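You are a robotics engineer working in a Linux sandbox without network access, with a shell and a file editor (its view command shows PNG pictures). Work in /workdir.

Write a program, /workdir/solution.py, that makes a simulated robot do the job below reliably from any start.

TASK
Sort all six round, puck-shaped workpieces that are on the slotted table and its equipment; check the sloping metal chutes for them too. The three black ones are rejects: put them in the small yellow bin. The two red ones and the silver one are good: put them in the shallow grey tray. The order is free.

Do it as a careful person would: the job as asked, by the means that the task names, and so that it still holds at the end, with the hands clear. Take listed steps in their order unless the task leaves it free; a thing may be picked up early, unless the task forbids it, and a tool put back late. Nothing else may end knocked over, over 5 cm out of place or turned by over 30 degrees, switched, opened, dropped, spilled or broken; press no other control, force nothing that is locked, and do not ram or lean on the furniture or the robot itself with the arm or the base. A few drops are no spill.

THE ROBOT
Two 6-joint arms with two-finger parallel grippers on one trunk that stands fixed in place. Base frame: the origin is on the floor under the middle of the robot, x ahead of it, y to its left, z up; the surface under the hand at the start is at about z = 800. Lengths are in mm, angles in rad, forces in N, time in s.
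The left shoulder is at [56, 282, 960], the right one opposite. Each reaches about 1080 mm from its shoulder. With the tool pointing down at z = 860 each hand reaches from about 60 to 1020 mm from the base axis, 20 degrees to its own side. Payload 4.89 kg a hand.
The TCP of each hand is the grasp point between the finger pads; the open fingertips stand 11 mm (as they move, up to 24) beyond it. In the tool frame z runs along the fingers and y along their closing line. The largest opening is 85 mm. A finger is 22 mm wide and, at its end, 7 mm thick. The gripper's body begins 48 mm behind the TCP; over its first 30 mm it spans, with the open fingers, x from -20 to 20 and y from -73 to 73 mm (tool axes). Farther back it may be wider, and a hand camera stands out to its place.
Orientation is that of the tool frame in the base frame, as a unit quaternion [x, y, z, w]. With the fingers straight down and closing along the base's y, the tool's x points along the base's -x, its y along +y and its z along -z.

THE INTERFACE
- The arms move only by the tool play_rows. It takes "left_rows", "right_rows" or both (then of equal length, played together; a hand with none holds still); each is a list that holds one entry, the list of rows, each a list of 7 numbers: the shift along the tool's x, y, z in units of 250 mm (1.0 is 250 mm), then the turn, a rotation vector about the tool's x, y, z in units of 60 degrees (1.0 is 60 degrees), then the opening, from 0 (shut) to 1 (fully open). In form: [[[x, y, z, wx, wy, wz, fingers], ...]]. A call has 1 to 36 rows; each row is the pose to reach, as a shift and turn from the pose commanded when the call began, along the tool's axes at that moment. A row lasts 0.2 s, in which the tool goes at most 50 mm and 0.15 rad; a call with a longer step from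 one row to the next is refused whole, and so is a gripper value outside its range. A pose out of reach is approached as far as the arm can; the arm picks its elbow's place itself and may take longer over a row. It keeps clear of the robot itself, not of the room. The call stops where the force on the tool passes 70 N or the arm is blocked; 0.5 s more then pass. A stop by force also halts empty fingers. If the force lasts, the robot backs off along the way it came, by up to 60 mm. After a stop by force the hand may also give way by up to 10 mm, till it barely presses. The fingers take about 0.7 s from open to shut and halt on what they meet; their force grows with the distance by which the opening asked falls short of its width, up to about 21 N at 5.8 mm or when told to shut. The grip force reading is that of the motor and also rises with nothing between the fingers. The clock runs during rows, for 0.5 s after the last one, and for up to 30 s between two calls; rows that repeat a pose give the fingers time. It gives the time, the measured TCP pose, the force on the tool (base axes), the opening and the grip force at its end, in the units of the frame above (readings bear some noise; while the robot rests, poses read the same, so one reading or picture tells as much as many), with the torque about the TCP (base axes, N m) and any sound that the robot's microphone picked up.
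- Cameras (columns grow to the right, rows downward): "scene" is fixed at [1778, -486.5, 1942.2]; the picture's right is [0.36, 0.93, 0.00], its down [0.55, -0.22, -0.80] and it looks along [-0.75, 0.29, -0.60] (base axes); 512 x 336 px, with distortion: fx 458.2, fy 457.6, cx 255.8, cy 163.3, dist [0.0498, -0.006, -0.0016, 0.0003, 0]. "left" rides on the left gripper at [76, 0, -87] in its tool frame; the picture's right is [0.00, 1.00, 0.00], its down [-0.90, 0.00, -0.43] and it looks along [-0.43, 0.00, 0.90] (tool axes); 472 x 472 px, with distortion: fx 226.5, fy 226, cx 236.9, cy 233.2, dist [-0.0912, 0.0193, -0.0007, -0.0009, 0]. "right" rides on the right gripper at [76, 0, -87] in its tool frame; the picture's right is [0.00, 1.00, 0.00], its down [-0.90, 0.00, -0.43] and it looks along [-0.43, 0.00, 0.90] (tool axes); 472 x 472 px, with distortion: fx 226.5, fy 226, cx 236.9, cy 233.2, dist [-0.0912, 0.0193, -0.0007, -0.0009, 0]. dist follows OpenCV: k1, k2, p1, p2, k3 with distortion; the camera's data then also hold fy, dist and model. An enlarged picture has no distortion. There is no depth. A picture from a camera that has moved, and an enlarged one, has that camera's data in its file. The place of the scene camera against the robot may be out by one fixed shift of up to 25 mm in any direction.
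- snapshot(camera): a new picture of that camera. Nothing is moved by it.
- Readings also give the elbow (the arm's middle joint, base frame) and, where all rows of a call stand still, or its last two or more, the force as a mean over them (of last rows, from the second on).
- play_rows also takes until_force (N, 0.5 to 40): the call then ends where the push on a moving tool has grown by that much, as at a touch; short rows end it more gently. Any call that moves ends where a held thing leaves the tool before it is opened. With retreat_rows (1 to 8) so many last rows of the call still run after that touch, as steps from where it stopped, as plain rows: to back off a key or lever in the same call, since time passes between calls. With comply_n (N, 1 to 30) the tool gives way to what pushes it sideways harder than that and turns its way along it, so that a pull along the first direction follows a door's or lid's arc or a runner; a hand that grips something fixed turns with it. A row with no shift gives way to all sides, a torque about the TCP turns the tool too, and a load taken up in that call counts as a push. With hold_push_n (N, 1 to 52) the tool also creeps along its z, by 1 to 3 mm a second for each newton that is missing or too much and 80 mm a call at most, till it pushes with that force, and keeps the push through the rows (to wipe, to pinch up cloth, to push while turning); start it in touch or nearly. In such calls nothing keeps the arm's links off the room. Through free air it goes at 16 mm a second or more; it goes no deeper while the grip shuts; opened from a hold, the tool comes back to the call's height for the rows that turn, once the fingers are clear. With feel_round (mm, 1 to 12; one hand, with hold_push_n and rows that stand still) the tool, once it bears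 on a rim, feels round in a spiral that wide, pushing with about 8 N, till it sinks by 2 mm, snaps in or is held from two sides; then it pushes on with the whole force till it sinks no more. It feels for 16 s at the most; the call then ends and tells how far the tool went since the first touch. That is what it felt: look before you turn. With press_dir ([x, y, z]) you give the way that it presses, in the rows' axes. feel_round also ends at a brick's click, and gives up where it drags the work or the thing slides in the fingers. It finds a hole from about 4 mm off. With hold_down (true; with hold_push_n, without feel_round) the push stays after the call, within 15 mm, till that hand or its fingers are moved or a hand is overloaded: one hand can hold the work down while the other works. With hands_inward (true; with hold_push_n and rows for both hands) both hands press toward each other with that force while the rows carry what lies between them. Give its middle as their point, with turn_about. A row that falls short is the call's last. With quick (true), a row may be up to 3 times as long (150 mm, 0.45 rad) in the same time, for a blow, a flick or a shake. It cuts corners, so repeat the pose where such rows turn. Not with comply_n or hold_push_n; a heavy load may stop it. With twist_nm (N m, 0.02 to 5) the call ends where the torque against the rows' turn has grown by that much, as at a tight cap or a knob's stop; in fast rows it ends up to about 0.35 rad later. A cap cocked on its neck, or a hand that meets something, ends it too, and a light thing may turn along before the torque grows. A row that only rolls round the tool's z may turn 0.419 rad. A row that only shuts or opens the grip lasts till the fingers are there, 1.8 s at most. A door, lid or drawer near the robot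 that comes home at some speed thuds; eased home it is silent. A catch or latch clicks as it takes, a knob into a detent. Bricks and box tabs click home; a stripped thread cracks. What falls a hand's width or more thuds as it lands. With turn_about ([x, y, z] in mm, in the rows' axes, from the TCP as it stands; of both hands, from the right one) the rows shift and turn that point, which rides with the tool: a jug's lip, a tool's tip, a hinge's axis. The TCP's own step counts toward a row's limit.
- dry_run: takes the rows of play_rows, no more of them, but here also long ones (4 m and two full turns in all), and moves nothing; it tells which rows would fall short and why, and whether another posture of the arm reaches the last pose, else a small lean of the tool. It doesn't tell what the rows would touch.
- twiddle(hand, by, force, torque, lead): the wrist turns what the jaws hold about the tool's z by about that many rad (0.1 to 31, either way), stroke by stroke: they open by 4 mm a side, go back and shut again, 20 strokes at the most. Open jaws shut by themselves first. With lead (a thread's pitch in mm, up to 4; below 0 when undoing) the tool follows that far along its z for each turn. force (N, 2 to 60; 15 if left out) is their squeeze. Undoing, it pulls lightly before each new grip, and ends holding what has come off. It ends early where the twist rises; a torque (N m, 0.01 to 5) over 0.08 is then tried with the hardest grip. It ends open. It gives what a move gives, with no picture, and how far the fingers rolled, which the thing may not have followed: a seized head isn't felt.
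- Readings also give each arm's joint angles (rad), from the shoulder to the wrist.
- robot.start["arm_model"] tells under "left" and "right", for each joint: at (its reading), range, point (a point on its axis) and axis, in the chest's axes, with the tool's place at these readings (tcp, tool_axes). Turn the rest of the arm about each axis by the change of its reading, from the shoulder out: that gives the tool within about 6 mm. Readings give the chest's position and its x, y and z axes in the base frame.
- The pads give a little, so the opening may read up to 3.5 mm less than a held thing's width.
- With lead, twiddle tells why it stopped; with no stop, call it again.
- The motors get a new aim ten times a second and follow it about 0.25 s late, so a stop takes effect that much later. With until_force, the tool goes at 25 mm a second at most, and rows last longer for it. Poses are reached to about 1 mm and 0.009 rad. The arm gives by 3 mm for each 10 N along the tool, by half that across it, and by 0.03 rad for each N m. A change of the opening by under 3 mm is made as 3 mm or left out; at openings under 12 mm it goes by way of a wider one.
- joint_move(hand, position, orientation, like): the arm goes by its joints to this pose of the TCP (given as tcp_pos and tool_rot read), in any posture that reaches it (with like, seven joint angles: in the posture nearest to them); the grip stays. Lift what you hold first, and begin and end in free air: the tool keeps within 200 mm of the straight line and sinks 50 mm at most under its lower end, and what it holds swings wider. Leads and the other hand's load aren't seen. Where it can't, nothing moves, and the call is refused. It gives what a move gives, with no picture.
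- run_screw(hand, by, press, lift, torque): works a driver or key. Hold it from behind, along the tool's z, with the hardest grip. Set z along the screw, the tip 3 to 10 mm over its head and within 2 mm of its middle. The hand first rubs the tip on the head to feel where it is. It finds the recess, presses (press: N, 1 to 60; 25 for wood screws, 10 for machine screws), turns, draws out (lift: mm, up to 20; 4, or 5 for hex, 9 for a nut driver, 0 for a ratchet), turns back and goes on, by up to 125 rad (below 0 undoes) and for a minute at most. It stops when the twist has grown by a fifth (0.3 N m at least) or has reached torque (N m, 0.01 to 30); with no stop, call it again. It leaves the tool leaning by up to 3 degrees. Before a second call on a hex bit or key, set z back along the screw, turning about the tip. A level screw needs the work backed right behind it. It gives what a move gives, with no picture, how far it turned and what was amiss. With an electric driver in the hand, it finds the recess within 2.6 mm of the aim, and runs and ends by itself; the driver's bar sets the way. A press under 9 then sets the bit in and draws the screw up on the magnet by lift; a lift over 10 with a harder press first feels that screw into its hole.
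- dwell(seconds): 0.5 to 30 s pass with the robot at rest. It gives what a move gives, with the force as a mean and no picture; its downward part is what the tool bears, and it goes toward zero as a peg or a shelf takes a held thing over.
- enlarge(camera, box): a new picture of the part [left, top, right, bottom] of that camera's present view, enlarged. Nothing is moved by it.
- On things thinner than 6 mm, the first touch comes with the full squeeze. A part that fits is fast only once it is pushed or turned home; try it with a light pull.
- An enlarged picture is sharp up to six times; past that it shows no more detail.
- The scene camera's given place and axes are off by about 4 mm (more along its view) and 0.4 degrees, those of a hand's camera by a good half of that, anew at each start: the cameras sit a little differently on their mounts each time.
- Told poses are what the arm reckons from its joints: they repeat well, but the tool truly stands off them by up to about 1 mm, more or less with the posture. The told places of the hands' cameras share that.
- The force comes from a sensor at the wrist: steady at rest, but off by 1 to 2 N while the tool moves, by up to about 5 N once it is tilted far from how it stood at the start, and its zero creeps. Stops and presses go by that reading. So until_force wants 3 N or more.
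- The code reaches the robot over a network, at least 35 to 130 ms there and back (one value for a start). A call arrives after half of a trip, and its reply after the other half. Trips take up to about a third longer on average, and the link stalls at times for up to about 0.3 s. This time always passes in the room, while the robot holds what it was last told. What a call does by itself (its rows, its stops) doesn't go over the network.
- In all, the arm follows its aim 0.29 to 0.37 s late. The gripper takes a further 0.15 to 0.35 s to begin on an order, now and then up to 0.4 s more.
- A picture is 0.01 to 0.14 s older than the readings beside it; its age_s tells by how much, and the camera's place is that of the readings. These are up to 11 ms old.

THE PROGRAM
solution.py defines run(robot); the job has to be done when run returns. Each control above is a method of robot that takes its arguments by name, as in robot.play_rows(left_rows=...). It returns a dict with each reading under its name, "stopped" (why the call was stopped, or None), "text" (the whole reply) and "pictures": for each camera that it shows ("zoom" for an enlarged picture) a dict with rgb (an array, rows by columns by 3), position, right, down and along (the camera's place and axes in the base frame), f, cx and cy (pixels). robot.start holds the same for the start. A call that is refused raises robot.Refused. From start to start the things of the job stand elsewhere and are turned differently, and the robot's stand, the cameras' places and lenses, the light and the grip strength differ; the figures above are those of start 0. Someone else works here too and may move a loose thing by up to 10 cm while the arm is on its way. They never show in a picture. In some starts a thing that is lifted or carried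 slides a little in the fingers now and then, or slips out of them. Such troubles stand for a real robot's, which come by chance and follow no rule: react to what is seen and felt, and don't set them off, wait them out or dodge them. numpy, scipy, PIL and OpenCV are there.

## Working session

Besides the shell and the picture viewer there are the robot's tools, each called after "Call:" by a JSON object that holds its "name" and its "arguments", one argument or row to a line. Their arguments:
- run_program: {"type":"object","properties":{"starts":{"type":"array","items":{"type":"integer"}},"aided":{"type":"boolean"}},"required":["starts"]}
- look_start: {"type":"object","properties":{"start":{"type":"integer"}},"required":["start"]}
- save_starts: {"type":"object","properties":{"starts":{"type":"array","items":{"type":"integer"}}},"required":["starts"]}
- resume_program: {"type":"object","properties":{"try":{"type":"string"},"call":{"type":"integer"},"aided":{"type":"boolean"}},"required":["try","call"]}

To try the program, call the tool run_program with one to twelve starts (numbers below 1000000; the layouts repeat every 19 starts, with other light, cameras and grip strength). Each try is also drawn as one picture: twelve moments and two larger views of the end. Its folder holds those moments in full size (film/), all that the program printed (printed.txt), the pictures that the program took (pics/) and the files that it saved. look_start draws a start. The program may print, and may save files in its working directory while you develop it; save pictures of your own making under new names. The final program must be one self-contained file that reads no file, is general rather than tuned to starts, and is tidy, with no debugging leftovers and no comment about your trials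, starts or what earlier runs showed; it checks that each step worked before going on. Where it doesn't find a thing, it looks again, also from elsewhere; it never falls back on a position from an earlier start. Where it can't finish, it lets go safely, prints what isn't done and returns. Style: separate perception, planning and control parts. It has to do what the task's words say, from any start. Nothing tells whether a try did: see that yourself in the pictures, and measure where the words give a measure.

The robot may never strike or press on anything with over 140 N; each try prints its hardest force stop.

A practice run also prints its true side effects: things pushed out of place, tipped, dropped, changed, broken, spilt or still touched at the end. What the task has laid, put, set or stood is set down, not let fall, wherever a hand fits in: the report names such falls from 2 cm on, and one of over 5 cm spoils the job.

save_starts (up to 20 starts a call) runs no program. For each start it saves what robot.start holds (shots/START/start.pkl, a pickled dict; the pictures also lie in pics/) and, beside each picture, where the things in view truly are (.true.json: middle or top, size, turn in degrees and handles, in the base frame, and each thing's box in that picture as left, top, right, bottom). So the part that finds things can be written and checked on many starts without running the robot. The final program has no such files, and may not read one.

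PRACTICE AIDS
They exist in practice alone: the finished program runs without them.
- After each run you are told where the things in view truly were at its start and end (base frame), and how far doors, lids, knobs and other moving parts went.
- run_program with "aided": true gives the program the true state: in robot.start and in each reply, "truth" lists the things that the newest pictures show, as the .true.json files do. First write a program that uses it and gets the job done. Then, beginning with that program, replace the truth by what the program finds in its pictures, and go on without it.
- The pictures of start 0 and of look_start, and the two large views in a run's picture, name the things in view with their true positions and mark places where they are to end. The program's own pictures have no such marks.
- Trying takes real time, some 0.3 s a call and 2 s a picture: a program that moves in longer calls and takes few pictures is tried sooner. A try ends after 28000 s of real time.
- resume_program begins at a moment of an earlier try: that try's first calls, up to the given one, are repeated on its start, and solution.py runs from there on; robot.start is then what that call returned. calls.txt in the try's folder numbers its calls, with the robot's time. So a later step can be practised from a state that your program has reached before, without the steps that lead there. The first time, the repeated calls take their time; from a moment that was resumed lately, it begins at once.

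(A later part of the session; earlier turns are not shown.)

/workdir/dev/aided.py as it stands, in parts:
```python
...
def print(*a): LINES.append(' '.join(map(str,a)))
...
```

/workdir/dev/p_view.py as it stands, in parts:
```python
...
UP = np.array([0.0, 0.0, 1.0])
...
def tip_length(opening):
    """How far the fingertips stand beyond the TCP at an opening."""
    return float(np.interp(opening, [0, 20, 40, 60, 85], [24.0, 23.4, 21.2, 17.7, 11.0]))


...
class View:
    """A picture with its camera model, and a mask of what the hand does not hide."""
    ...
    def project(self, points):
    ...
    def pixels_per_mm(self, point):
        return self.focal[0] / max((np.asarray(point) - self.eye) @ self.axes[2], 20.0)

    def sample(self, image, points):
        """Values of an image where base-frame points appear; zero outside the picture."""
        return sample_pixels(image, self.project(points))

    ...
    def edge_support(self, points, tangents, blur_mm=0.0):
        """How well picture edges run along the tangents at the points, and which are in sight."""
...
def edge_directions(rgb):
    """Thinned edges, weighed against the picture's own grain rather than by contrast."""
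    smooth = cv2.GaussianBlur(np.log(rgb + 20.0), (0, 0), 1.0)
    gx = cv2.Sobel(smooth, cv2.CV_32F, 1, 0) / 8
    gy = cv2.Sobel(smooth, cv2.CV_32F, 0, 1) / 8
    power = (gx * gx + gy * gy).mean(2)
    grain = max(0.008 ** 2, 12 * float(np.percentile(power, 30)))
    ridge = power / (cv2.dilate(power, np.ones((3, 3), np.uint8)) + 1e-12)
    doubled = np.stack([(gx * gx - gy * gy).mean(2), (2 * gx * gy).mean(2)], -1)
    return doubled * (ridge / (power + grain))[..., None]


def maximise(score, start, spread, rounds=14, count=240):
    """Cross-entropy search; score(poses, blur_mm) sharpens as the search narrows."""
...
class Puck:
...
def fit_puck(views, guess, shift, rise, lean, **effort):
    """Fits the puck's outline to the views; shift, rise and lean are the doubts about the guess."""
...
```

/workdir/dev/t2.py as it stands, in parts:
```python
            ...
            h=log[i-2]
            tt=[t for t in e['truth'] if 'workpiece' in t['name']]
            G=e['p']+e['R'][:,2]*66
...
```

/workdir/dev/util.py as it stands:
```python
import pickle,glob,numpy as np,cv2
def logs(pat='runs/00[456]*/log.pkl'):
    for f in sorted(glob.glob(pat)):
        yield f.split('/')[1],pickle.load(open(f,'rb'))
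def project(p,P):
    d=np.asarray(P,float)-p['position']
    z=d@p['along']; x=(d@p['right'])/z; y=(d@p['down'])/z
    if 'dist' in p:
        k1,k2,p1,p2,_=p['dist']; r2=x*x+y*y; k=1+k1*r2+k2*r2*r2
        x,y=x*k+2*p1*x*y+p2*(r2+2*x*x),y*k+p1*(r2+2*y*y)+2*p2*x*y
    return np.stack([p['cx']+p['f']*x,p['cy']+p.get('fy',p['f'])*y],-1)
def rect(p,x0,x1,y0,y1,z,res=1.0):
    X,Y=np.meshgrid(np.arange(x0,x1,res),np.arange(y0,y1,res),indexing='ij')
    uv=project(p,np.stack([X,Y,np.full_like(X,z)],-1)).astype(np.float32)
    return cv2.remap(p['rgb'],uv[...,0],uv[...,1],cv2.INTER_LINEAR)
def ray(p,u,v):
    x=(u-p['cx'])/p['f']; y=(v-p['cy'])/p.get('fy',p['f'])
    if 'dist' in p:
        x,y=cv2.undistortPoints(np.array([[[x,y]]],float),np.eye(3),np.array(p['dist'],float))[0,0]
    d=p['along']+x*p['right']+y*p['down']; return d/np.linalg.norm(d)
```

View /workdir/dev/v1.png

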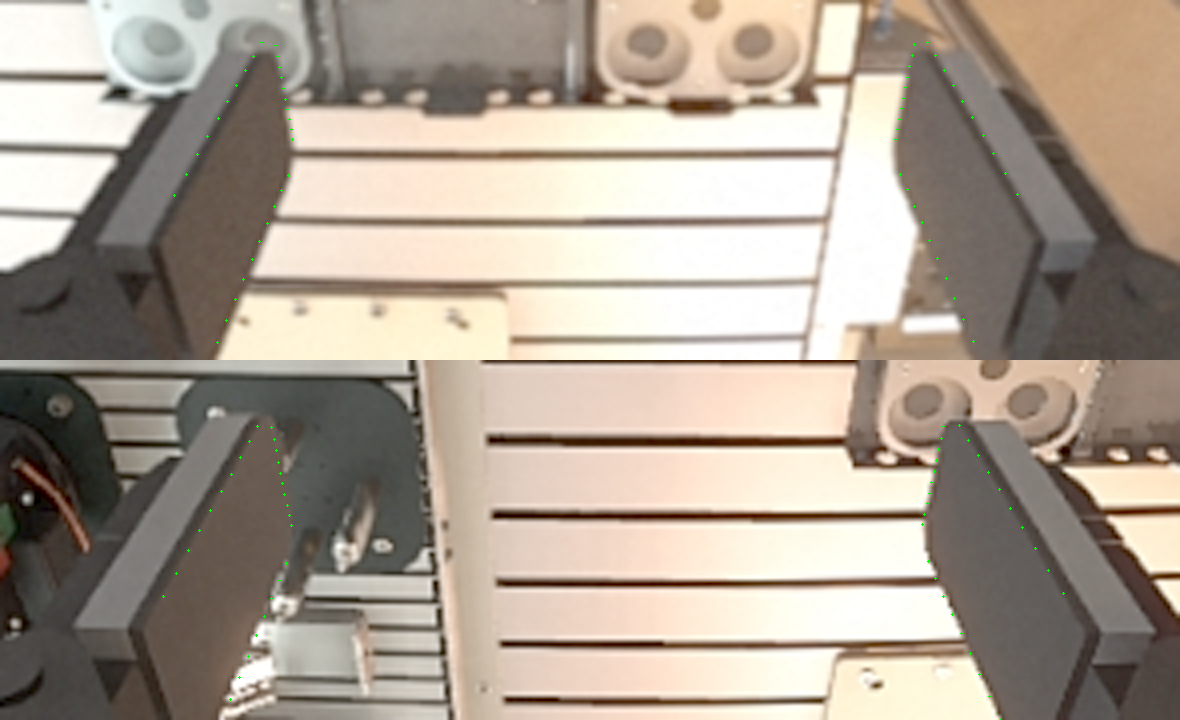

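```bash
cd /workdir; cat > dev/t3.py <<'E'
from util import *
from p_view import *
import os
if not os.path.exists('dev/cal.pkl'):
  C=[]
  for name,log in logs():
   for side in ('left','right'):
    errs=[]
    for i,e in enumerate(log):
        if e['tag']=='closez' and e['side']==side:
            tt=[t for t in e['truth'] if 'workpiece' in t['name']]
            G=e['p']+e['R'][:,2]*66
            t=min(tt,key=lambda t:np.linalg.norm(np.array(t['centre'])-G))
            c=np.array(t['centre']); col=t['name'].split()[0]
            if np.linalg.norm(c-G)>15 or c[2]>820: continue
            if col!='black': c[2]=812.5
            a=fit_puck([View(e['pic'])],Puck(col,c,UP),3,6,1e-3)
            errs.append((a.centre-c)@e['R'])
    C.append((np.median(errs,0),[e for e in log if e['side']==side and e['tag'] in('survey','placed','chutes')][:3]))
  pickle.dump(C,open('dev/cal.pkl','wb'))
C=pickle.load(open('dev/cal.pkl','rb'))
def pad_outline(w,th,near,tipe):
    tip=tip_length(w); P=[];T=[]
    for s in (1,-1):
        lines=[(-11,w/2)]+([(11,w/2+th)] if th else [])+([(11,w/2+near)] if near else [])
        for x,y in lines:
            for z in np.linspace(tip-32,tip-4,10): P.append([x,s*y,z]);T.append([0,0,1])
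        for x in np.linspace(-8,8,10): P.append([x,s*w/2,tip]);T.append([1,0,0])
        if tipe:
            for y in np.linspace(2,5.5,5): P.append([11,s*(w/2+y),tip]);T.append([0,1,0])
    return np.array(P,float),np.array(T,float)
for args in [(0,1.2,1),(6.5,1.2,1),(6.0,1.2,1),(7,1.2,1),(6.5,0,1),(0,0,1)]:
    D=[];S=[]
    for err,es in C:
        for e in es:
            v=View(e['pic']); P,T=pad_outline(e['w'],*args)
            def sc(o,b):
                pts=e['p']+(P+o[:,None])@e['R'].T
                return v.edge_support(pts,np.broadcast_to(T@e['R'].T,pts.shape),b)[0].mean(1)
            o,s=maximise(sc,np.zeros(3),[2.5,2,3.5]); D.append(o-err);S.append(s)
    D=np.array(D); print(args,np.median(D,0).round(2),D.std(0).round(2),np.abs(D-np.median(D,0)).max(0).round(1),np.mean(S).round(2),np.min(S).round(2))
print(np.std([c[0] for c in C],0),np.mean([c[0] for c in C],0))
E
python3 dev/t3.py
```

```text
(0, 1.2, 1) [ 0.46  0.11 -1.48] [0.76 0.76 1.4 ] [1.8 2.2 4.2] 0.59 0.5
(6.5, 1.2, 1) [ 0.47  0.04 -1.75] [0.66 0.73 1.4 ] [1.7 2.1 3.9] 0.61 0.5
(6.0, 1.2, 1) [ 0.7   0.03 -1.85] [0.65 0.73 1.53] [1.7 2.2 4.7] 0.59 0.5
(7, 1.2, 1) [ 0.22  0.05 -1.85] [0.66 0.73 1.44] [1.7 2.1 3.6] 0.55 0.45
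(6.5, 0, 1) [ 0.38  0.05 -1.51] [0.79 0.71 1.53] [3.5 2.2 5.1] 0.56 0.42
(0, 0, 1) [ 0.06  0.15 -1.03] [1.65 0.83 2.19] [ 5.1  2.4 13.1] 0.5 0.3
[1.39496224 1.38484078 2.94221413] [ 0.41627706  0.45212075 -0.086563  ]
```

```bash
cd /workdir; sed -i 's/^for args in .*/for args in [(0,1.2,0),(6.5,1.2,0),(6.5,0.6,0),(6.5,0,0)]:/' dev/t3.py; python3 dev/t3.py; sed -i 's/rgb + 20.0/rgb + 60.0/; s/0.008 \*\* 2/0.006 ** 2/' dev/p_view.py; python3 dev/t3.py
```

```text
(0, 1.2, 0) [ 0.56  0.04 -1.06] [0.66 0.74 0.96] [1.8 2.1 2.3] 0.68 0.57
(6.5, 1.2, 0) [ 0.45  0.03 -1.29] [0.66 0.73 1.03] [1.6 2.1 3.3] 0.68 0.58
(6.5, 0.6, 0) [ 0.8   0.03 -1.26] [0.68 0.74 1.02] [1.6 2.1 2.5] 0.58 0.44
(6.5, 0, 0) [ 0.39  0.03 -1.04] [0.89 0.91 1.23] [4.1 3.4 6.4] 0.64 0.37
[1.39496224 1.38484078 2.94221413] [ 0.41627706  0.45212075 -0.086563  ]
(0, 1.2, 0) [ 0.56  0.02 -1.03] [0.66 0.74 0.95] [1.7 2.1 2.3] 0.68 0.57
(6.5, 1.2, 0) [ 0.46  0.02 -1.27] [0.66 0.73 1.04] [1.6 2.1 3.4] 0.68 0.58
(6.5, 0.6, 0) [ 0.73  0.04 -1.2 ] [0.68 0.74 1.  ] [1.5 2.1 2.5] 0.57 0.44
(6.5, 0, 0) [ 0.3   0.02 -0.95] [1.02 1.1  1.73] [4.  4.2 7.2] 0.64 0.37
[1.39496224 1.38484078 2.94221413] [ 0.41627706  0.45212075 -0.086563  ]
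```

```bash
cd /workdir; cat > dev/t4.py <<'E'
from util import *
from p_view import *
rows=[];ratio={'black':[],'red':[],'silver':[]}
for name,log in logs():
    o=[]
    for i,e in enumerate(log):
        tt=[t for t in e['truth'] if 'workpiece' in t['name']]
        if e['tag'] in('lifted','lane','dest','above') and e['w']>30:
            t=min(tt,key=lambda t:np.linalg.norm(np.array(t['centre'])-e['p']))
            d=(np.array(t['centre'])-e['p'])@e['R']; d[2]-=(18.2 if abs(d[2]-18.2)<abs(d[2]-14.7) else 14.7)
            tl=t['tilt']-np.degrees(np.arccos(-e['R'][2,2]))
            if abs(d[0])>2 or abs(d[2])>3 or abs(tl)>3: o.append((i,e['tag'],t['name'][:3],d.round(0).tolist(),round(tl),e['w']))
        if e['tag'] in('survey','hover','placed','chutes','close'):
            v=View(e['pic']); white=np.percentile(v.rgb[:260].max(2),75)
            for t in tt:
                c=np.array(t['centre'])+[0,0,12]+np.array([[9,0,0],[0,9,0],[-9,0,0],[0,-9,0]]); uv=v.project(c)
                if (uv>5).all() and (uv[:,0]<465).all() and (uv[:,1]<255).all():
                    col=np.median(v.sample(v.rgb,c),0); ratio[t['name'].split()[0]].append([col.max()/white,(col[0]-col[1:].max())/(col.sum()+30),(col[:2].min()-col[2])/(col.sum()+30),col.max()])
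    print(name,o)
for k,r in ratio.items(): print(k,len(r),np.percentile(r,[0,1,50,99,100],axis=0).T.round(2).tolist())
E
python3 dev/t4.py
```

```text
004_start0 []
005_start1 []
005_start3 []
005_start4 []
006_start11 []
006_start12 []
006_start13 []
006_start17 [(23, 'dest', 'bla', [0.0, 1.0, 6.0], 1, 39.7), (24, 'above', 'bla', [1.0, 1.0, 6.0], 0, 39.7)]
006_start21 []
006_start5 []
006_start7 [(29, 'above', 'bla', [-1.0, -0.0, 4.0], 0, 39.6), (36, 'dest', 'bla', [-1.0, -0.0, 3.0], 0, 39.6)]
black 245 [[0.1, 0.11, 0.16, 0.31, 0.36], [-0.07, -0.06, 0.02, 0.11, 0.12], [-0.07, -0.06, 0.02, 0.06, 0.07], [18.13, 20.92, 33.85, 59.02, 67.42]]
red 196 [[0.89, 0.96, 1.17, 1.62, 1.8], [0.29, 0.33, 0.49, 0.56, 0.57], [0.02, 0.03, 0.05, 0.07, 0.07], [179.19, 184.31, 240.42, 255.0, 255.0]]
silver 88 [[0.39, 0.41, 0.81, 1.41, 1.51], [-0.07, -0.05, 0.0, 0.06, 0.06], [-0.07, -0.05, 0.02, 0.06, 0.06], [77.33, 77.88, 155.91, 255.0, 255.0]]/workdir/dev/t4.py:11: RuntimeWarning: invalid value encountered in arccos
  tl=t['tilt']-np.degrees(np.arccos(-e['R'][2,2]))
```

```bash
cd /workdir; cat > dev/t5.py <<'E'
from util import *
from p_view import *
R={'black':[],'silver':[]}
a=np.linspace(0,2*np.pi,48,endpoint=False); ring=np.stack([np.cos(a),np.sin(a),0*a],1)
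for name,log in logs():
    for i,e in enumerate(log):
        if e['tag'] in('survey','hover','placed','chutes','close','hoverz','closez','surveyz','chutesz'):
            v=None
            for t in [t for t in e['truth'] if t['name'] in('black workpiece','silver workpiece')]:
                c=np.array(t['centre'])+[0,0,12]; uv=project(e['pic'],c+25*ring)
                if (uv>0).all() and (uv[:,0]<e['pic']['rgb'].shape[1]).all() and (uv[:,1]<(e['pic']['rgb'].shape[0] if e['zoom'] else 262)).all():
                    v=v or View(e['pic']); g=v.rgb.max(2)
                    ins=np.concatenate([v.sample(g,c+r*ring) for r in (3,6,9,12,15)])
                    out=np.concatenate([v.sample(g,c+r*ring) for r in (28,34,40,46)]); out=out[out>0]
                    u=project(e['pic'],c); h=int(35*v.pixels_per_mm(c))
                    im=cv2.resize(cv2.getRectSubPix(e['pic']['rgb'],(2*h,2*h),tuple(u)),(120,120))
                    R[t['name'].split()[0]].append((np.median(ins)/np.percentile(out,80),np.median(ins),np.percentile(ins,95)/np.percentile(out,80),e['tag'],name[-7:],im))
rows=[]
for k,r in R.items():
    for key in (0,1):
        r.sort(key=lambda x:x[key]*(-1 if k=='black' else 1))
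        print(k,len(r),[(round(float(x[0]),2),int(x[1]),round(float(x[2]),2),x[3],x[4]) for x in r[:5]])
        rows.append(np.hstack([x[5] for x in r[:10]]))
cv2.imwrite('dev/v1.png',np.vstack(rows)[...,::-1])
E
python3 dev/t5.py
```

```text
black 333 [(0.61, 51, 0.63, 'hover', '_start5'), (0.58, 41, 0.62, 'hover', '_start3'), (0.54, 38, 0.6, 'hover', '_start4'), (0.52, 39, 0.57, 'close', '_start4'), (0.49, 53, 0.51, 'hover', '_start7')]
black 333 [(0.46, 65, 0.48, 'hover', 'start21'), (0.24, 60, 0.26, 'survey', '_start0'), (0.22, 56, 0.25, 'placed', 'start17'), (0.22, 55, 0.25, 'placed', 'start17'), (0.38, 54, 0.4, 'close', '_start4')]
silver 123 [(0.45, 86, 0.58, 'hoverz', 'start11'), (0.47, 93, 0.63, 'hoverz', '_start0'), (0.48, 86, 0.69, 'hoverz', 'start13'), (0.48, 79, 0.59, 'hoverz', '_start3'), (0.48, 96, 0.69, 'hover', 'start21')]
silver 123 [(0.49, 77, 0.67, 'hoverz', 'start12'), (0.5, 77, 0.59, 'hover', 'start12'), (0.49, 79, 0.55, 'hover', 'start13'), (0.48, 79, 0.59, 'hoverz', '_start3'), (0.55, 81, 0.67, 'hover', 'start17')]
```

View /workdir/dev/v1.png

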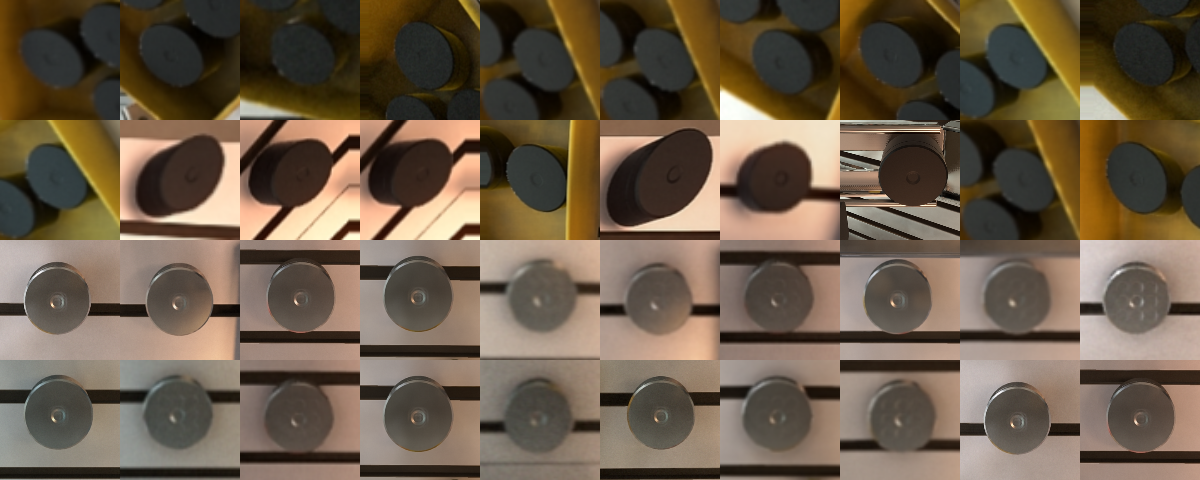

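```bash
cd /workdir; ls; ls dev runs; cat dev/p_view.py
```

```text
dev
pics
runs
shots
solution.py
start0
dev:
aided.py
base.py
cal.pkl
list.py
m0.png
m1.png
mont.py
p_view.py
showl.py
showp.py
t1.py
t2.py
t3.py
t4.py
t5.py
tri.py
util.py
v1.png
v2.png

runs:
002_start0
003_start0
004_start0
005_start1
005_start3
005_start4
006_start11
006_start12
006_start13
006_start17
006_start21
006_start5
006_start7
from dataclasses import dataclass

import cv2
import numpy as np
from scipy import ndimage
from scipy.spatial.transform import Rotation

# Lengths are in mm and angles in rad, in the robot's base frame.
TABLE_Z = 800.0
UP = np.array([0.0, 0.0, 1.0])
PUCK_RADIUS = 20.0
PUCK_HEIGHT = {"black": 22.0, "red": 25.0, "silver": 25.0}


def unit(vectors):
    return vectors / np.maximum(np.linalg.norm(vectors, axis=-1, keepdims=True), 1e-9)


def heading(angle):
    return np.array([np.cos(angle), np.sin(angle)])


def tip_length(opening):
    """How far the fingertips stand beyond the TCP at an opening."""
    return float(np.interp(opening, [0, 20, 40, 60, 85], [24.0, 23.4, 21.2, 17.7, 11.0]))


def box_corners(x, y, z):
    return np.array([[a, b, c] for a in x for b in y for c in z], float)


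# ======================================================================================
# Perception
# ======================================================================================

class View:
    """A picture with its camera model, and a mask of what the hand does not hide."""

    def __init__(self, picture, hand_parts=()):
        self.rgb = np.asarray(picture["rgb"], np.float32)
        self.eye = np.array(picture["position"], float)
        self.axes = unit(np.array([picture["right"], picture["down"], picture["along"]], float))
        self.focal = np.array([picture["f"], picture.get("fy", picture["f"])])
        self.middle = np.array([picture["cx"], picture["cy"]])
        self.distortion = list(picture.get("dist", [0.0] * 5))
        self.clear = np.ones(self.rgb.shape[:2], np.float32)
        for corners in hand_parts:
            outline = cv2.convexHull(np.round(self.project(corners)).astype(np.int32))
            cv2.fillConvexPoly(self.clear, outline, 0.0)
        self._edge_fields = {}

    def project(self, points):
        local = (np.asarray(points, float) - self.eye) @ self.axes.T
        depth = np.maximum(local[..., 2], 1.0)
        x, y = local[..., 0] / depth, local[..., 1] / depth
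        k1, k2, p1, p2, k3 = self.distortion
        r2 = np.minimum(x * x + y * y, 4.0)
        gain = 1 + r2 * (k1 + r2 * (k2 + r2 * k3))
        bent = np.stack([x * gain + 2 * p1 * x * y + p2 * (r2 + 2 * x * x),
                         y * gain + p1 * (r2 + 2 * y * y) + 2 * p2 * x * y], -1)
        return np.clip(self.middle + self.focal * bent, -2e4, 2e4)

    def pixels_per_mm(self, point):
        return self.focal[0] / max((np.asarray(point) - self.eye) @ self.axes[2], 20.0)

    def sample(self, image, points):
        """Values of an image where base-frame points appear; zero outside the picture."""
        return sample_pixels(image, self.project(points))

    def edge_field(self, blur):
        """Edge directions as doubled-angle vectors of length 0 to 1, blurred by so many pixels."""
        blur = round(2 * blur) / 2
        if blur not in self._edge_fields:
            if blur == 0:
                self._edge_fields[0] = edge_directions(self.rgb) * self.clear[..., None]
            else:
                self._edge_fields[blur] = cv2.GaussianBlur(self.edge_field(0), (0, 0), blur)
        return self._edge_fields[blur]

    def edge_support(self, points, tangents, blur_mm=0.0):
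        """How well picture edges run along the tangents at the points, and which are in sight."""
        pixels = self.project(points)
        along = unit(self.project(points + tangents) - pixels)
        blur = blur_mm * self.pixels_per_mm(points.reshape(-1, 3)[0])
        field = sample_pixels(self.edge_field(blur), pixels)
        support = (field[..., 0] * (along[..., 1] ** 2 - along[..., 0] ** 2)
                   - field[..., 1] * 2 * along[..., 0] * along[..., 1])
        return support, sample_pixels(self.clear, pixels)


def sample_pixels(image, pixels):
    grid = pixels.reshape(-1, pixels.shape[-2], 2).astype(np.float32)
    values = cv2.remap(image, grid, None, cv2.INTER_LINEAR)
    return values.reshape(pixels.shape[:-1] + image.shape[2:])


def edge_directions(rgb):
    """Thinned edges, weighed against the picture's own grain rather than by contrast."""
    smooth = cv2.GaussianBlur(np.log(rgb + 60.0), (0, 0), 1.0)
    gx = cv2.Sobel(smooth, cv2.CV_32F, 1, 0) / 8
    gy = cv2.Sobel(smooth, cv2.CV_32F, 0, 1) / 8
    power = (gx * gx + gy * gy).mean(2)
    grain = max(0.006 ** 2, 12 * float(np.percentile(power, 30)))
    ridge = power / (cv2.dilate(power, np.ones((3, 3), np.uint8)) + 1e-12)
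    doubled = np.stack([(gx * gx - gy * gy).mean(2), (2 * gx * gy).mean(2)], -1)
    return doubled * (ridge / (power + grain))[..., None]


def maximise(score, start, spread, rounds=14, count=240):
    """Cross-entropy search; score(poses, blur_mm) sharpens as the search narrows."""
    rng = np.random.default_rng(0)
    mean, cover = np.array(start, float), np.diag(np.square(spread))
    for blur_mm in np.r_[np.geomspace(2.0, 0.4, rounds - 4), np.zeros(4)]:
        poses = rng.multivariate_normal(mean, cover, count, method="eigh")
        poses[0] = mean
        best = poses[np.argsort(-score(poses, blur_mm))[:count // 10]]
        cover = 0.7 * (best - mean).T @ (best - mean) / len(best) + 0.3 * cover
        mean = best.mean(0)
    return mean, float(score(mean[None], 0.0)[0])


@dataclass
class Puck:
    colour: str
    centre: np.ndarray
    axis: np.ndarray
    score: float = 0.0

    @property
    def height(self):
        return PUCK_HEIGHT[self.colour]

    @property
    def top(self):
        return self.centre + self.axis * self.height / 2

    @property
    def tilt(self):
        return float(np.arccos(min(1.0, abs(self.axis[2]))))

    @property
    def foot_z(self):
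        return (self.centre[2] - self.height / 2 * np.cos(self.tilt)
                - PUCK_RADIUS * np.sin(self.tilt))


def puck_outline(centres, axes, colour, eye):
    """Points, tangents and weights along the visible edges of pucks in many trial poses."""
    half = PUCK_HEIGHT[colour] / 2 - 1.0
    centres, axes = centres[:, None], axes[:, None]
    sight = eye - centres
    rise = (sight * axes).sum(-1, keepdims=True)
    toward = unit(sight - rise * axes + [1e-3, 1e-3, 0.0])
    across = np.cross(axes, toward)
    reach = np.maximum((sight * toward).sum(-1, keepdims=True), 1e-3)
    angles = np.linspace(0, 2 * np.pi, 48, endpoint=False)[:, None]
    radial = np.cos(angles) * toward + np.sin(angles) * across
    wall_seen = (reach * np.cos(angles) > PUCK_RADIUS)[..., 0]
    inner_weight = 1.0 if colour == "silver" else 0.3
    parts = []
    for side in (1, -1):
        face_seen = (side * rise > half)[..., 0]
        weight = (face_seen ^ wall_seen) + inner_weight * (face_seen & wall_seen)
        parts.append((centres + side * half * axes + PUCK_RADIUS * radial,
                      np.cross(axes, radial), weight))
        cosine = np.minimum(PUCK_RADIUS / reach, 1.0)
        flank = cosine * toward + side * np.sqrt(1 - cosine ** 2) * across
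        line = centres + PUCK_RADIUS * flank + np.linspace(-0.85, 0.85, 7)[:, None] * half * axes
        length = np.linalg.norm(np.cross(unit(sight), axes), axis=-1) * (cosine[..., 0] < 1)
        parts.append((line, np.broadcast_to(axes, line.shape), np.repeat(length, 7, 1)))
    return [np.concatenate(part, 1) for part in zip(*parts)]


def puck_score(views, centres, axes, colour, blur_mm=0.0):
    total = 0.0
    for view in views:
        points, tangents, weights = puck_outline(centres, axes, colour, view.eye)
        support, _ = view.edge_support(points, tangents, blur_mm)
        total = total + (support * weights).sum(1) / weights.sum(1)
    return total / len(views)


def fit_puck(views, guess, shift, rise, lean, **effort):
    """Fits the puck's outline to the views; shift, rise and lean are the doubts about the guess."""
    sight = unit(views[0].eye - guess.centre)
    frame = np.array([[1.0, 0.0, 0.0], [0.0, 1.0, 0.0], sight / max(sight[2], 0.3)])
    first = unit(np.cross(guess.axis, [0.6, 0.48, 0.64]))
    leans = np.array([first, np.cross(guess.axis, first)])

    def placed(poses):
        return guess.centre + poses[:, :3] @ frame, unit(guess.axis + poses[:, 3:] @ leans)

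    pose, score = maximise(lambda poses, blur: puck_score(views, *placed(poses), guess.colour, blur),
                           np.zeros(5), [shift, shift, rise, lean, lean], **effort)
    (centre,), (axis,) = placed(pose[None])
    return Puck(guess.colour, centre, axis if axis[2] >= 0 else -axis, score)
```

```bash
cd /workdir; cat dev/aided.py; cat dev/util.py; cat dev/t3.py
```

```text
import numpy as np, pickle, cv2
from scipy.spatial.transform import Rotation as Rot
LINES=[]
def print(*a): LINES.append(' '.join(map(str,a)))
DOWN=np.diag([-1.0,1.0,-1.0])
def tool(yaw=0.0,tilt=0.0):
    return Rot.from_euler('x',tilt).as_matrix()@Rot.from_euler('z',yaw).as_matrix()@DOWN
def tip(w): return float(np.interp(w,[0,20,40,46,60,85],[24,23.4,21.2,20.3,17.7,11]))
class Arm:
    def __init__(s,robot,side):
        s.r=robot; s.side=side; s.upd(robot.start); s.open=85.0; s.gone=False; s.slip=s.p
    def upd(s,rep):
        s.rep=rep
        s.p=np.array(rep[s.side+'_tcp_pos'],float); s.R=Rot.from_quat(rep[s.side+'_tool_rot']).as_matrix()
        s.w=rep[s.side+'_grip_width']
    def move(s,p,R=None,op=None,step=45,**kw):
        R=s.R if R is None else R
        if op is not None: s.open=op
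        d=s.R.T@(np.array(p,float)-s.p); w=Rot.from_matrix(s.R.T@R).as_rotvec()
        n=int(max(1,np.ceil(np.linalg.norm(d)/step),np.ceil(np.linalg.norm(w)/0.14)))
        n=min(n,36)
        rows=[[*(d*k/n/250),*(w*k/n/(np.pi/3)),s.open/85] for k in range(1,n+1)]
        rows=[[float(v) for v in r] for r in rows]
        rep=s.r.play_rows(**{s.side+'_rows':[rows]},**kw); s.upd(rep)
        if rep['stopped'] and 'left the tool' in rep['stopped']: s.slip=s.p.copy(); s.gone=True
        extra=[l for l in rep['text'].split('\n') if not l.startswith(('left','right','chest','t:'))]
        print(s.side,'->',np.round(p,1),'at',s.p,'w',s.w,'F',rep[s.side+'_ft_force'],'t',rep['t'],extra)
        return rep
    def grip(s,op):
        s.open=op
        rep=s.r.play_rows(**{s.side+'_rows':[[[0,0,0,0,0,0,op/85]]]}); s.upd(rep)
        print(s.side,'grip',op,s.w,rep[s.side+'_gripper_force'],'F',rep[s.side+'_ft_force'],'t',rep['t'])
def box_for(pic,P,half):
    d=np.array(P,float)-pic['position']
    x,y,z=d@pic['right'],d@pic['down'],d@pic['along']
    x/=z;y/=z;r2=x*x+y*y;k=1-0.0912*r2+0.0193*r2*r2
    u=pic['cx']+pic['f']*x*k; v=pic['cy']+pic['f']*y*k
    h=half*pic['f']/z
    return [int(max(0,u-h)),int(max(0,v-h)),int(min(471,u+h)),int(min(471,v+h))]
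def slipped(A):
    g=A.gone; A.gone=False
    return g
def things(rep):
    t=rep['truth']
    return t['things'] if isinstance(t,dict) else t
def run(robot):
    L=Arm(robot,'left'); R=Arm(robot,'right')
    log=[]
    try: job(robot,L,R,log)
    finally: pickle.dump(log,open('log.pkl','wb')); open('lines.txt','w').write('\n'.join(LINES))
def job(robot,L,R,log):
    last={}; seen=set()
    def snap(tag,A,box=None):
        rep=robot.snapshot(camera=A.side) if box is None else robot.enlarge(camera=A.side,box=box)
        pic=list(rep['pictures'].values())[0]
        log.append(dict(tag=tag,pic=pic,truth=things(rep),p=A.p.copy(),R=A.R.copy(),w=A.w,side=A.side,zoom=box is not None))
        for t in things(rep):
            if 'tray' in t['name']: last[t['name'].split()[0]]=t
        now={(t['name'][:6],tuple(t.get('centre',t.get('top'))[:3]),t.get('tilt'),t.get('yaw') if 'tray' in t['name'] else None) for t in things(rep) if 'work' in t['name'] or 'tray' in t['name']}
        print('   snap',len(log)-1,tag,sorted(now-seen,key=str)); seen.update(now)
        return pic,things(rep)
    def pucks(tr): return [t for t in tr if 'workpiece' in t['name']]
    def inside(t,c):
        if c is None: return False
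        d=np.array(t['centre'][:2])-np.array(c.get('centre',c.get('top'))[:2]); a=np.radians(c['yaw'])
        return abs(d@[np.cos(a),np.sin(a)])<c['size'][0]/2 and abs(d@[-np.sin(a),np.cos(a)])<c['size'][1]/2
    def park(A): A.move([380,420 if A is L else -230,1120],tool(0),op=85)
    L.move([400,300,1100],tool(0)); R.move([400,-80,1100],tool(0))
    _,t1=snap('survey',L); snap('surveyz',L,[0,0,260,260]); snap('surveyz',L,[212,0,472,260])
    _,t2=snap('survey',R); snap('surveyz',R,[0,0,260,260]); snap('surveyz',R,[212,0,472,260])
    R.move([780,-150,1080],tool(0)); _,t3=snap('chutes',R); snap('chutesz',R,[60,60,360,360])
    P={}
    for t in pucks(t1+t2+t3): P[tuple(t['centre'])]=t
    P=sorted(P.values(),key=lambda t:('black' not in t['name'],t['centre'][0]<700,-t['centre'][1]))
    count={'yellow':0,'grey':0}
    cur=None
    for t in P:
        black='black' in t['name']; A=R if black else L
        if A is not cur: park(L if black else R); cur=A
        name=t['name']; c=np.array(t['centre'],float)
        for attempt in range(5):
            def near(tr,c):
                k=[q for q in pucks(tr) if q['name']==name and not inside(q,last.get('yellow' if black else 'grey'))]
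                return min(k,key=lambda q:np.linalg.norm(np.array(q['centre'])-c)) if k else None
            A.move([*A.p[:2],max(A.p[2],960)],op=85)
            A.move([c[0]+30,c[1],c[2]+150],tool(0))
            pic,tr=snap('hover',A); snap('hoverz',A,box_for(pic,c,60))
            q=near(tr,c)
            if q is None: print('LOST'); break
            c=np.array(q['centre'],float); tl=np.radians(q['tilt'])
            if c[0]>700 and c[2]>835:
                Rg=tool(-np.pi/2) if tl<0.2 else tool(0,-tl); depth=14 if tl<0.2 else 13
            else:
                best=None
                for yaw in np.radians(np.arange(-90,91,10)):
                    e=np.array([-np.sin(yaw),np.cos(yaw)]); cl=30
                    for sg in (1,-1):
                        f=c[:2]+sg*36*e
                        for o in tr:
                            if o is q or 'size' not in o: continue
                            d=f-np.array(o.get('centre',o.get('top'))[:2]); a=np.radians(o['yaw'])
                            if 'workpiece' in o['name']: dd=np.linalg.norm(d)-20
                            else: dd=max(abs(d@[np.cos(a),np.sin(a)])-o['size'][0]/2,abs(d@[-np.sin(a),np.cos(a)])-o['size'][1]/2)-5
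                            cl=min(cl,dd)
                    sc=cl-abs(yaw)
                    if best is None or sc>best[0]: best=(sc,yaw)
                Rg=tool(best[1]); depth=q['size'][2]-6
            n=-Rg[:,2]; top=c+n*q['size'][2]/2
            G=top+n*(tip(40)-depth)
            A.move(G+n*50,Rg,op=60)
            pic,tr=snap('close',A); snap('closez',A,box_for(pic,top,45))
            q=near(tr,c)
            if q is None or np.linalg.norm(np.array(q['centre'])-c)>4: print('MOVED'); continue
            A.move(G,Rg,step=10,until_force=8)
            A.grip(0); A.gone=False; A.slip=A.p.copy()
            zc=848+q['size'][2]-depth+tip(40)
            if c[0]>700:
                A.move(G+n*22,Rg,step=10)
                snap('lifted',A)
                A.move([c[0],c[1]+150,zc+5],tool(0),step=30)
                snap('lane',A)
                A.move([620,c[1]+170,zc],tool(0),step=30)
            else:
                A.move([*G[:2],zc],Rg,step=15)
                snap('lifted',A)
            if A.w<30 or slipped(A): c=np.array([*A.slip[:2],811.]); continue
            key='yellow' if black else 'grey'
            def spot():
                b=last[key]; bc=np.array(b.get('centre',b.get('top'))[:2]); a=np.radians(b['yaw'])
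                u=np.array([np.cos(a),np.sin(a)]); v=np.array([-u[1],u[0]])
                if black: uu,vv,cl=[(-14,-24,u),(-14,24,u),(28,0,v)][count[key]]
                else: uu,vv,cl=[(-55,0,v),(0,0,v),(55,0,v)][count[key]]
                yaw=np.arctan2(-cl[0],cl[1]); yaw=(yaw+np.pi/2)%np.pi-np.pi/2
                return bc,bc+uu*u+vv*v,tool(yaw)
            bc,xy,Rp=spot()
            A.move([*(bc-76*Rp[:2,0]),zc],Rp,step=30)
            snap('dest',A)
            if A.w<30 or slipped(A): c=np.array([*A.slip[:2],811.]); continue
            bc,xy,Rp=spot()
            A.move([*xy,zc],Rp,step=30)
            snap('above',A)
            if A.w<30 or slipped(A): c=np.array([*A.slip[:2],811.]); continue
            bc,xy2,Rp=spot()
            if np.linalg.norm(xy2-xy)>3: print('DEST MOVED'); xy=xy2; A.move([*xy,zc],Rp,step=30)
            zf=803+q['size'][2]-depth+tip(40)
            A.move([*xy,zf+8],Rp,step=10,until_force=6)
            A.move([*xy,zf-8],Rp,step=2,until_force=4)
            print('   touch: floor at',A.p[2]-(zf-803))
            A.grip(47)
            A.move([*xy,zc],Rp,step=15)
            count[key]+=1
            A.move([*(bc-60*Rp[:2,0]),980],Rp,op=85)
            snap('placed',A)
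            break
    park(cur)
import pickle,glob,numpy as np,cv2
def logs(pat='runs/00[456]*/log.pkl'):
    for f in sorted(glob.glob(pat)):
        yield f.split('/')[1],pickle.load(open(f,'rb'))
def project(p,P):
    d=np.asarray(P,float)-p['position']
    z=d@p['along']; x=(d@p['right'])/z; y=(d@p['down'])/z
    if 'dist' in p:
        k1,k2,p1,p2,_=p['dist']; r2=x*x+y*y; k=1+k1*r2+k2*r2*r2
        x,y=x*k+2*p1*x*y+p2*(r2+2*x*x),y*k+p1*(r2+2*y*y)+2*p2*x*y
    return np.stack([p['cx']+p['f']*x,p['cy']+p.get('fy',p['f'])*y],-1)
def rect(p,x0,x1,y0,y1,z,res=1.0):
    X,Y=np.meshgrid(np.arange(x0,x1,res),np.arange(y0,y1,res),indexing='ij')
    uv=project(p,np.stack([X,Y,np.full_like(X,z)],-1)).astype(np.float32)
    return cv2.remap(p['rgb'],uv[...,0],uv[...,1],cv2.INTER_LINEAR)
def ray(p,u,v):
    x=(u-p['cx'])/p['f']; y=(v-p['cy'])/p.get('fy',p['f'])
    if 'dist' in p:
        x,y=cv2.undistortPoints(np.array([[[x,y]]],float),np.eye(3),np.array(p['dist'],float))[0,0]
    d=p['along']+x*p['right']+y*p['down']; return d/np.linalg.norm(d)
from util import *
from p_view import *
import os
if not os.path.exists('dev/cal.pkl'):
  C=[]
  for name,log in logs():
   for side in ('left','right'):
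    errs=[]
    for i,e in enumerate(log):
        if e['tag']=='closez' and e['side']==side:
            tt=[t for t in e['truth'] if 'workpiece' in t['name']]
            G=e['p']+e['R'][:,2]*66
            t=min(tt,key=lambda t:np.linalg.norm(np.array(t['centre'])-G))
            c=np.array(t['centre']); col=t['name'].split()[0]
            if np.linalg.norm(c-G)>15 or c[2]>820: continue
            if col!='black': c[2]=812.5
            a=fit_puck([View(e['pic'])],Puck(col,c,UP),3,6,1e-3)
            errs.append((a.centre-c)@e['R'])
    C.append((np.median(errs,0),[e for e in log if e['side']==side and e['tag'] in('survey','placed','chutes')][:3]))
  pickle.dump(C,open('dev/cal.pkl','wb'))
C=pickle.load(open('dev/cal.pkl','rb'))
def pad_outline(w,th,near,tipe):
    tip=tip_length(w); P=[];T=[]
    for s in (1,-1):
        lines=[(-11,w/2)]+([(11,w/2+th)] if th else [])+([(11,w/2+near)] if near else [])
        for x,y in lines:
            for z in np.linspace(tip-32,tip-4,10): P.append([x,s*y,z]);T.append([0,0,1])
        for x in np.linspace(-8,8,10): P.append([x,s*w/2,tip]);T.append([1,0,0])
        if tipe:
            for y in np.linspace(2,5.5,5): P.append([11,s*(w/2+y),tip]);T.append([0,1,0])
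    return np.array(P,float),np.array(T,float)
for args in [(0,1.2,0),(6.5,1.2,0),(6.5,0.6,0),(6.5,0,0)]:
    D=[];S=[]
    for err,es in C:
        for e in es:
            v=View(e['pic']); P,T=pad_outline(e['w'],*args)
            def sc(o,b):
                pts=e['p']+(P+o[:,None])@e['R'].T
                return v.edge_support(pts,np.broadcast_to(T@e['R'].T,pts.shape),b)[0].mean(1)
            o,s=maximise(sc,np.zeros(3),[2.5,2,3.5]); D.append(o-err);S.append(s)
    D=np.array(D); print(args,np.median(D,0).round(2),D.std(0).round(2),np.abs(D-np.median(D,0)).max(0).round(1),np.mean(S).round(2),np.min(S).round(2))
print(np.std([c[0] for c in C],0),np.mean([c[0] for c in C],0))
```

View /workdir/start0/pics/000_scene.png

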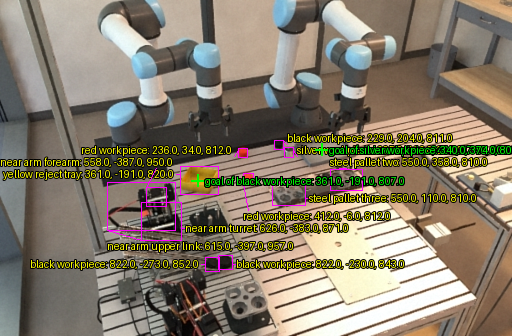

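```bash
cd /workdir; cat dev/showl.py; cat > dev/s1.py <<'E'
from util import *
ims=[]
for name,log in logs():
    if name in ('004_start0','006_start11','006_start7'):
        ims.append(np.hstack([log[0]['pic']['rgb'],log[3]['pic']['rgb'],log[6]['pic']['rgb']])[:330])
cv2.imwrite('dev/v1.png',np.vstack(ims)[...,::-1])
E
python3 dev/s1.py
```

```text
import pickle,sys,numpy as np,cv2
log=pickle.load(open(sys.argv[1]+'/log.pkl','rb'))
a,b=int(sys.argv[2]),int(sys.argv[3])
ims=[]
for i,e in list(enumerate(log))[a:b]:
    im=np.zeros((472,472,3),np.uint8); x=e['pic']['rgb']; im[:x.shape[0],:x.shape[1]]=x[:472,:472]
    cv2.putText(im,f"{i} {e['tag']}",(5,20),0,0.7,(0,255,0),2); ims.append(cv2.resize(im,(380,380),interpolation=cv2.INTER_AREA))
while len(ims)%4: ims.append(np.zeros_like(ims[0]))
cv2.imwrite('dev/v1.png',np.vstack([np.hstack(ims[i:i+4]) for i in range(0,len(ims),4)])[...,::-1])
```

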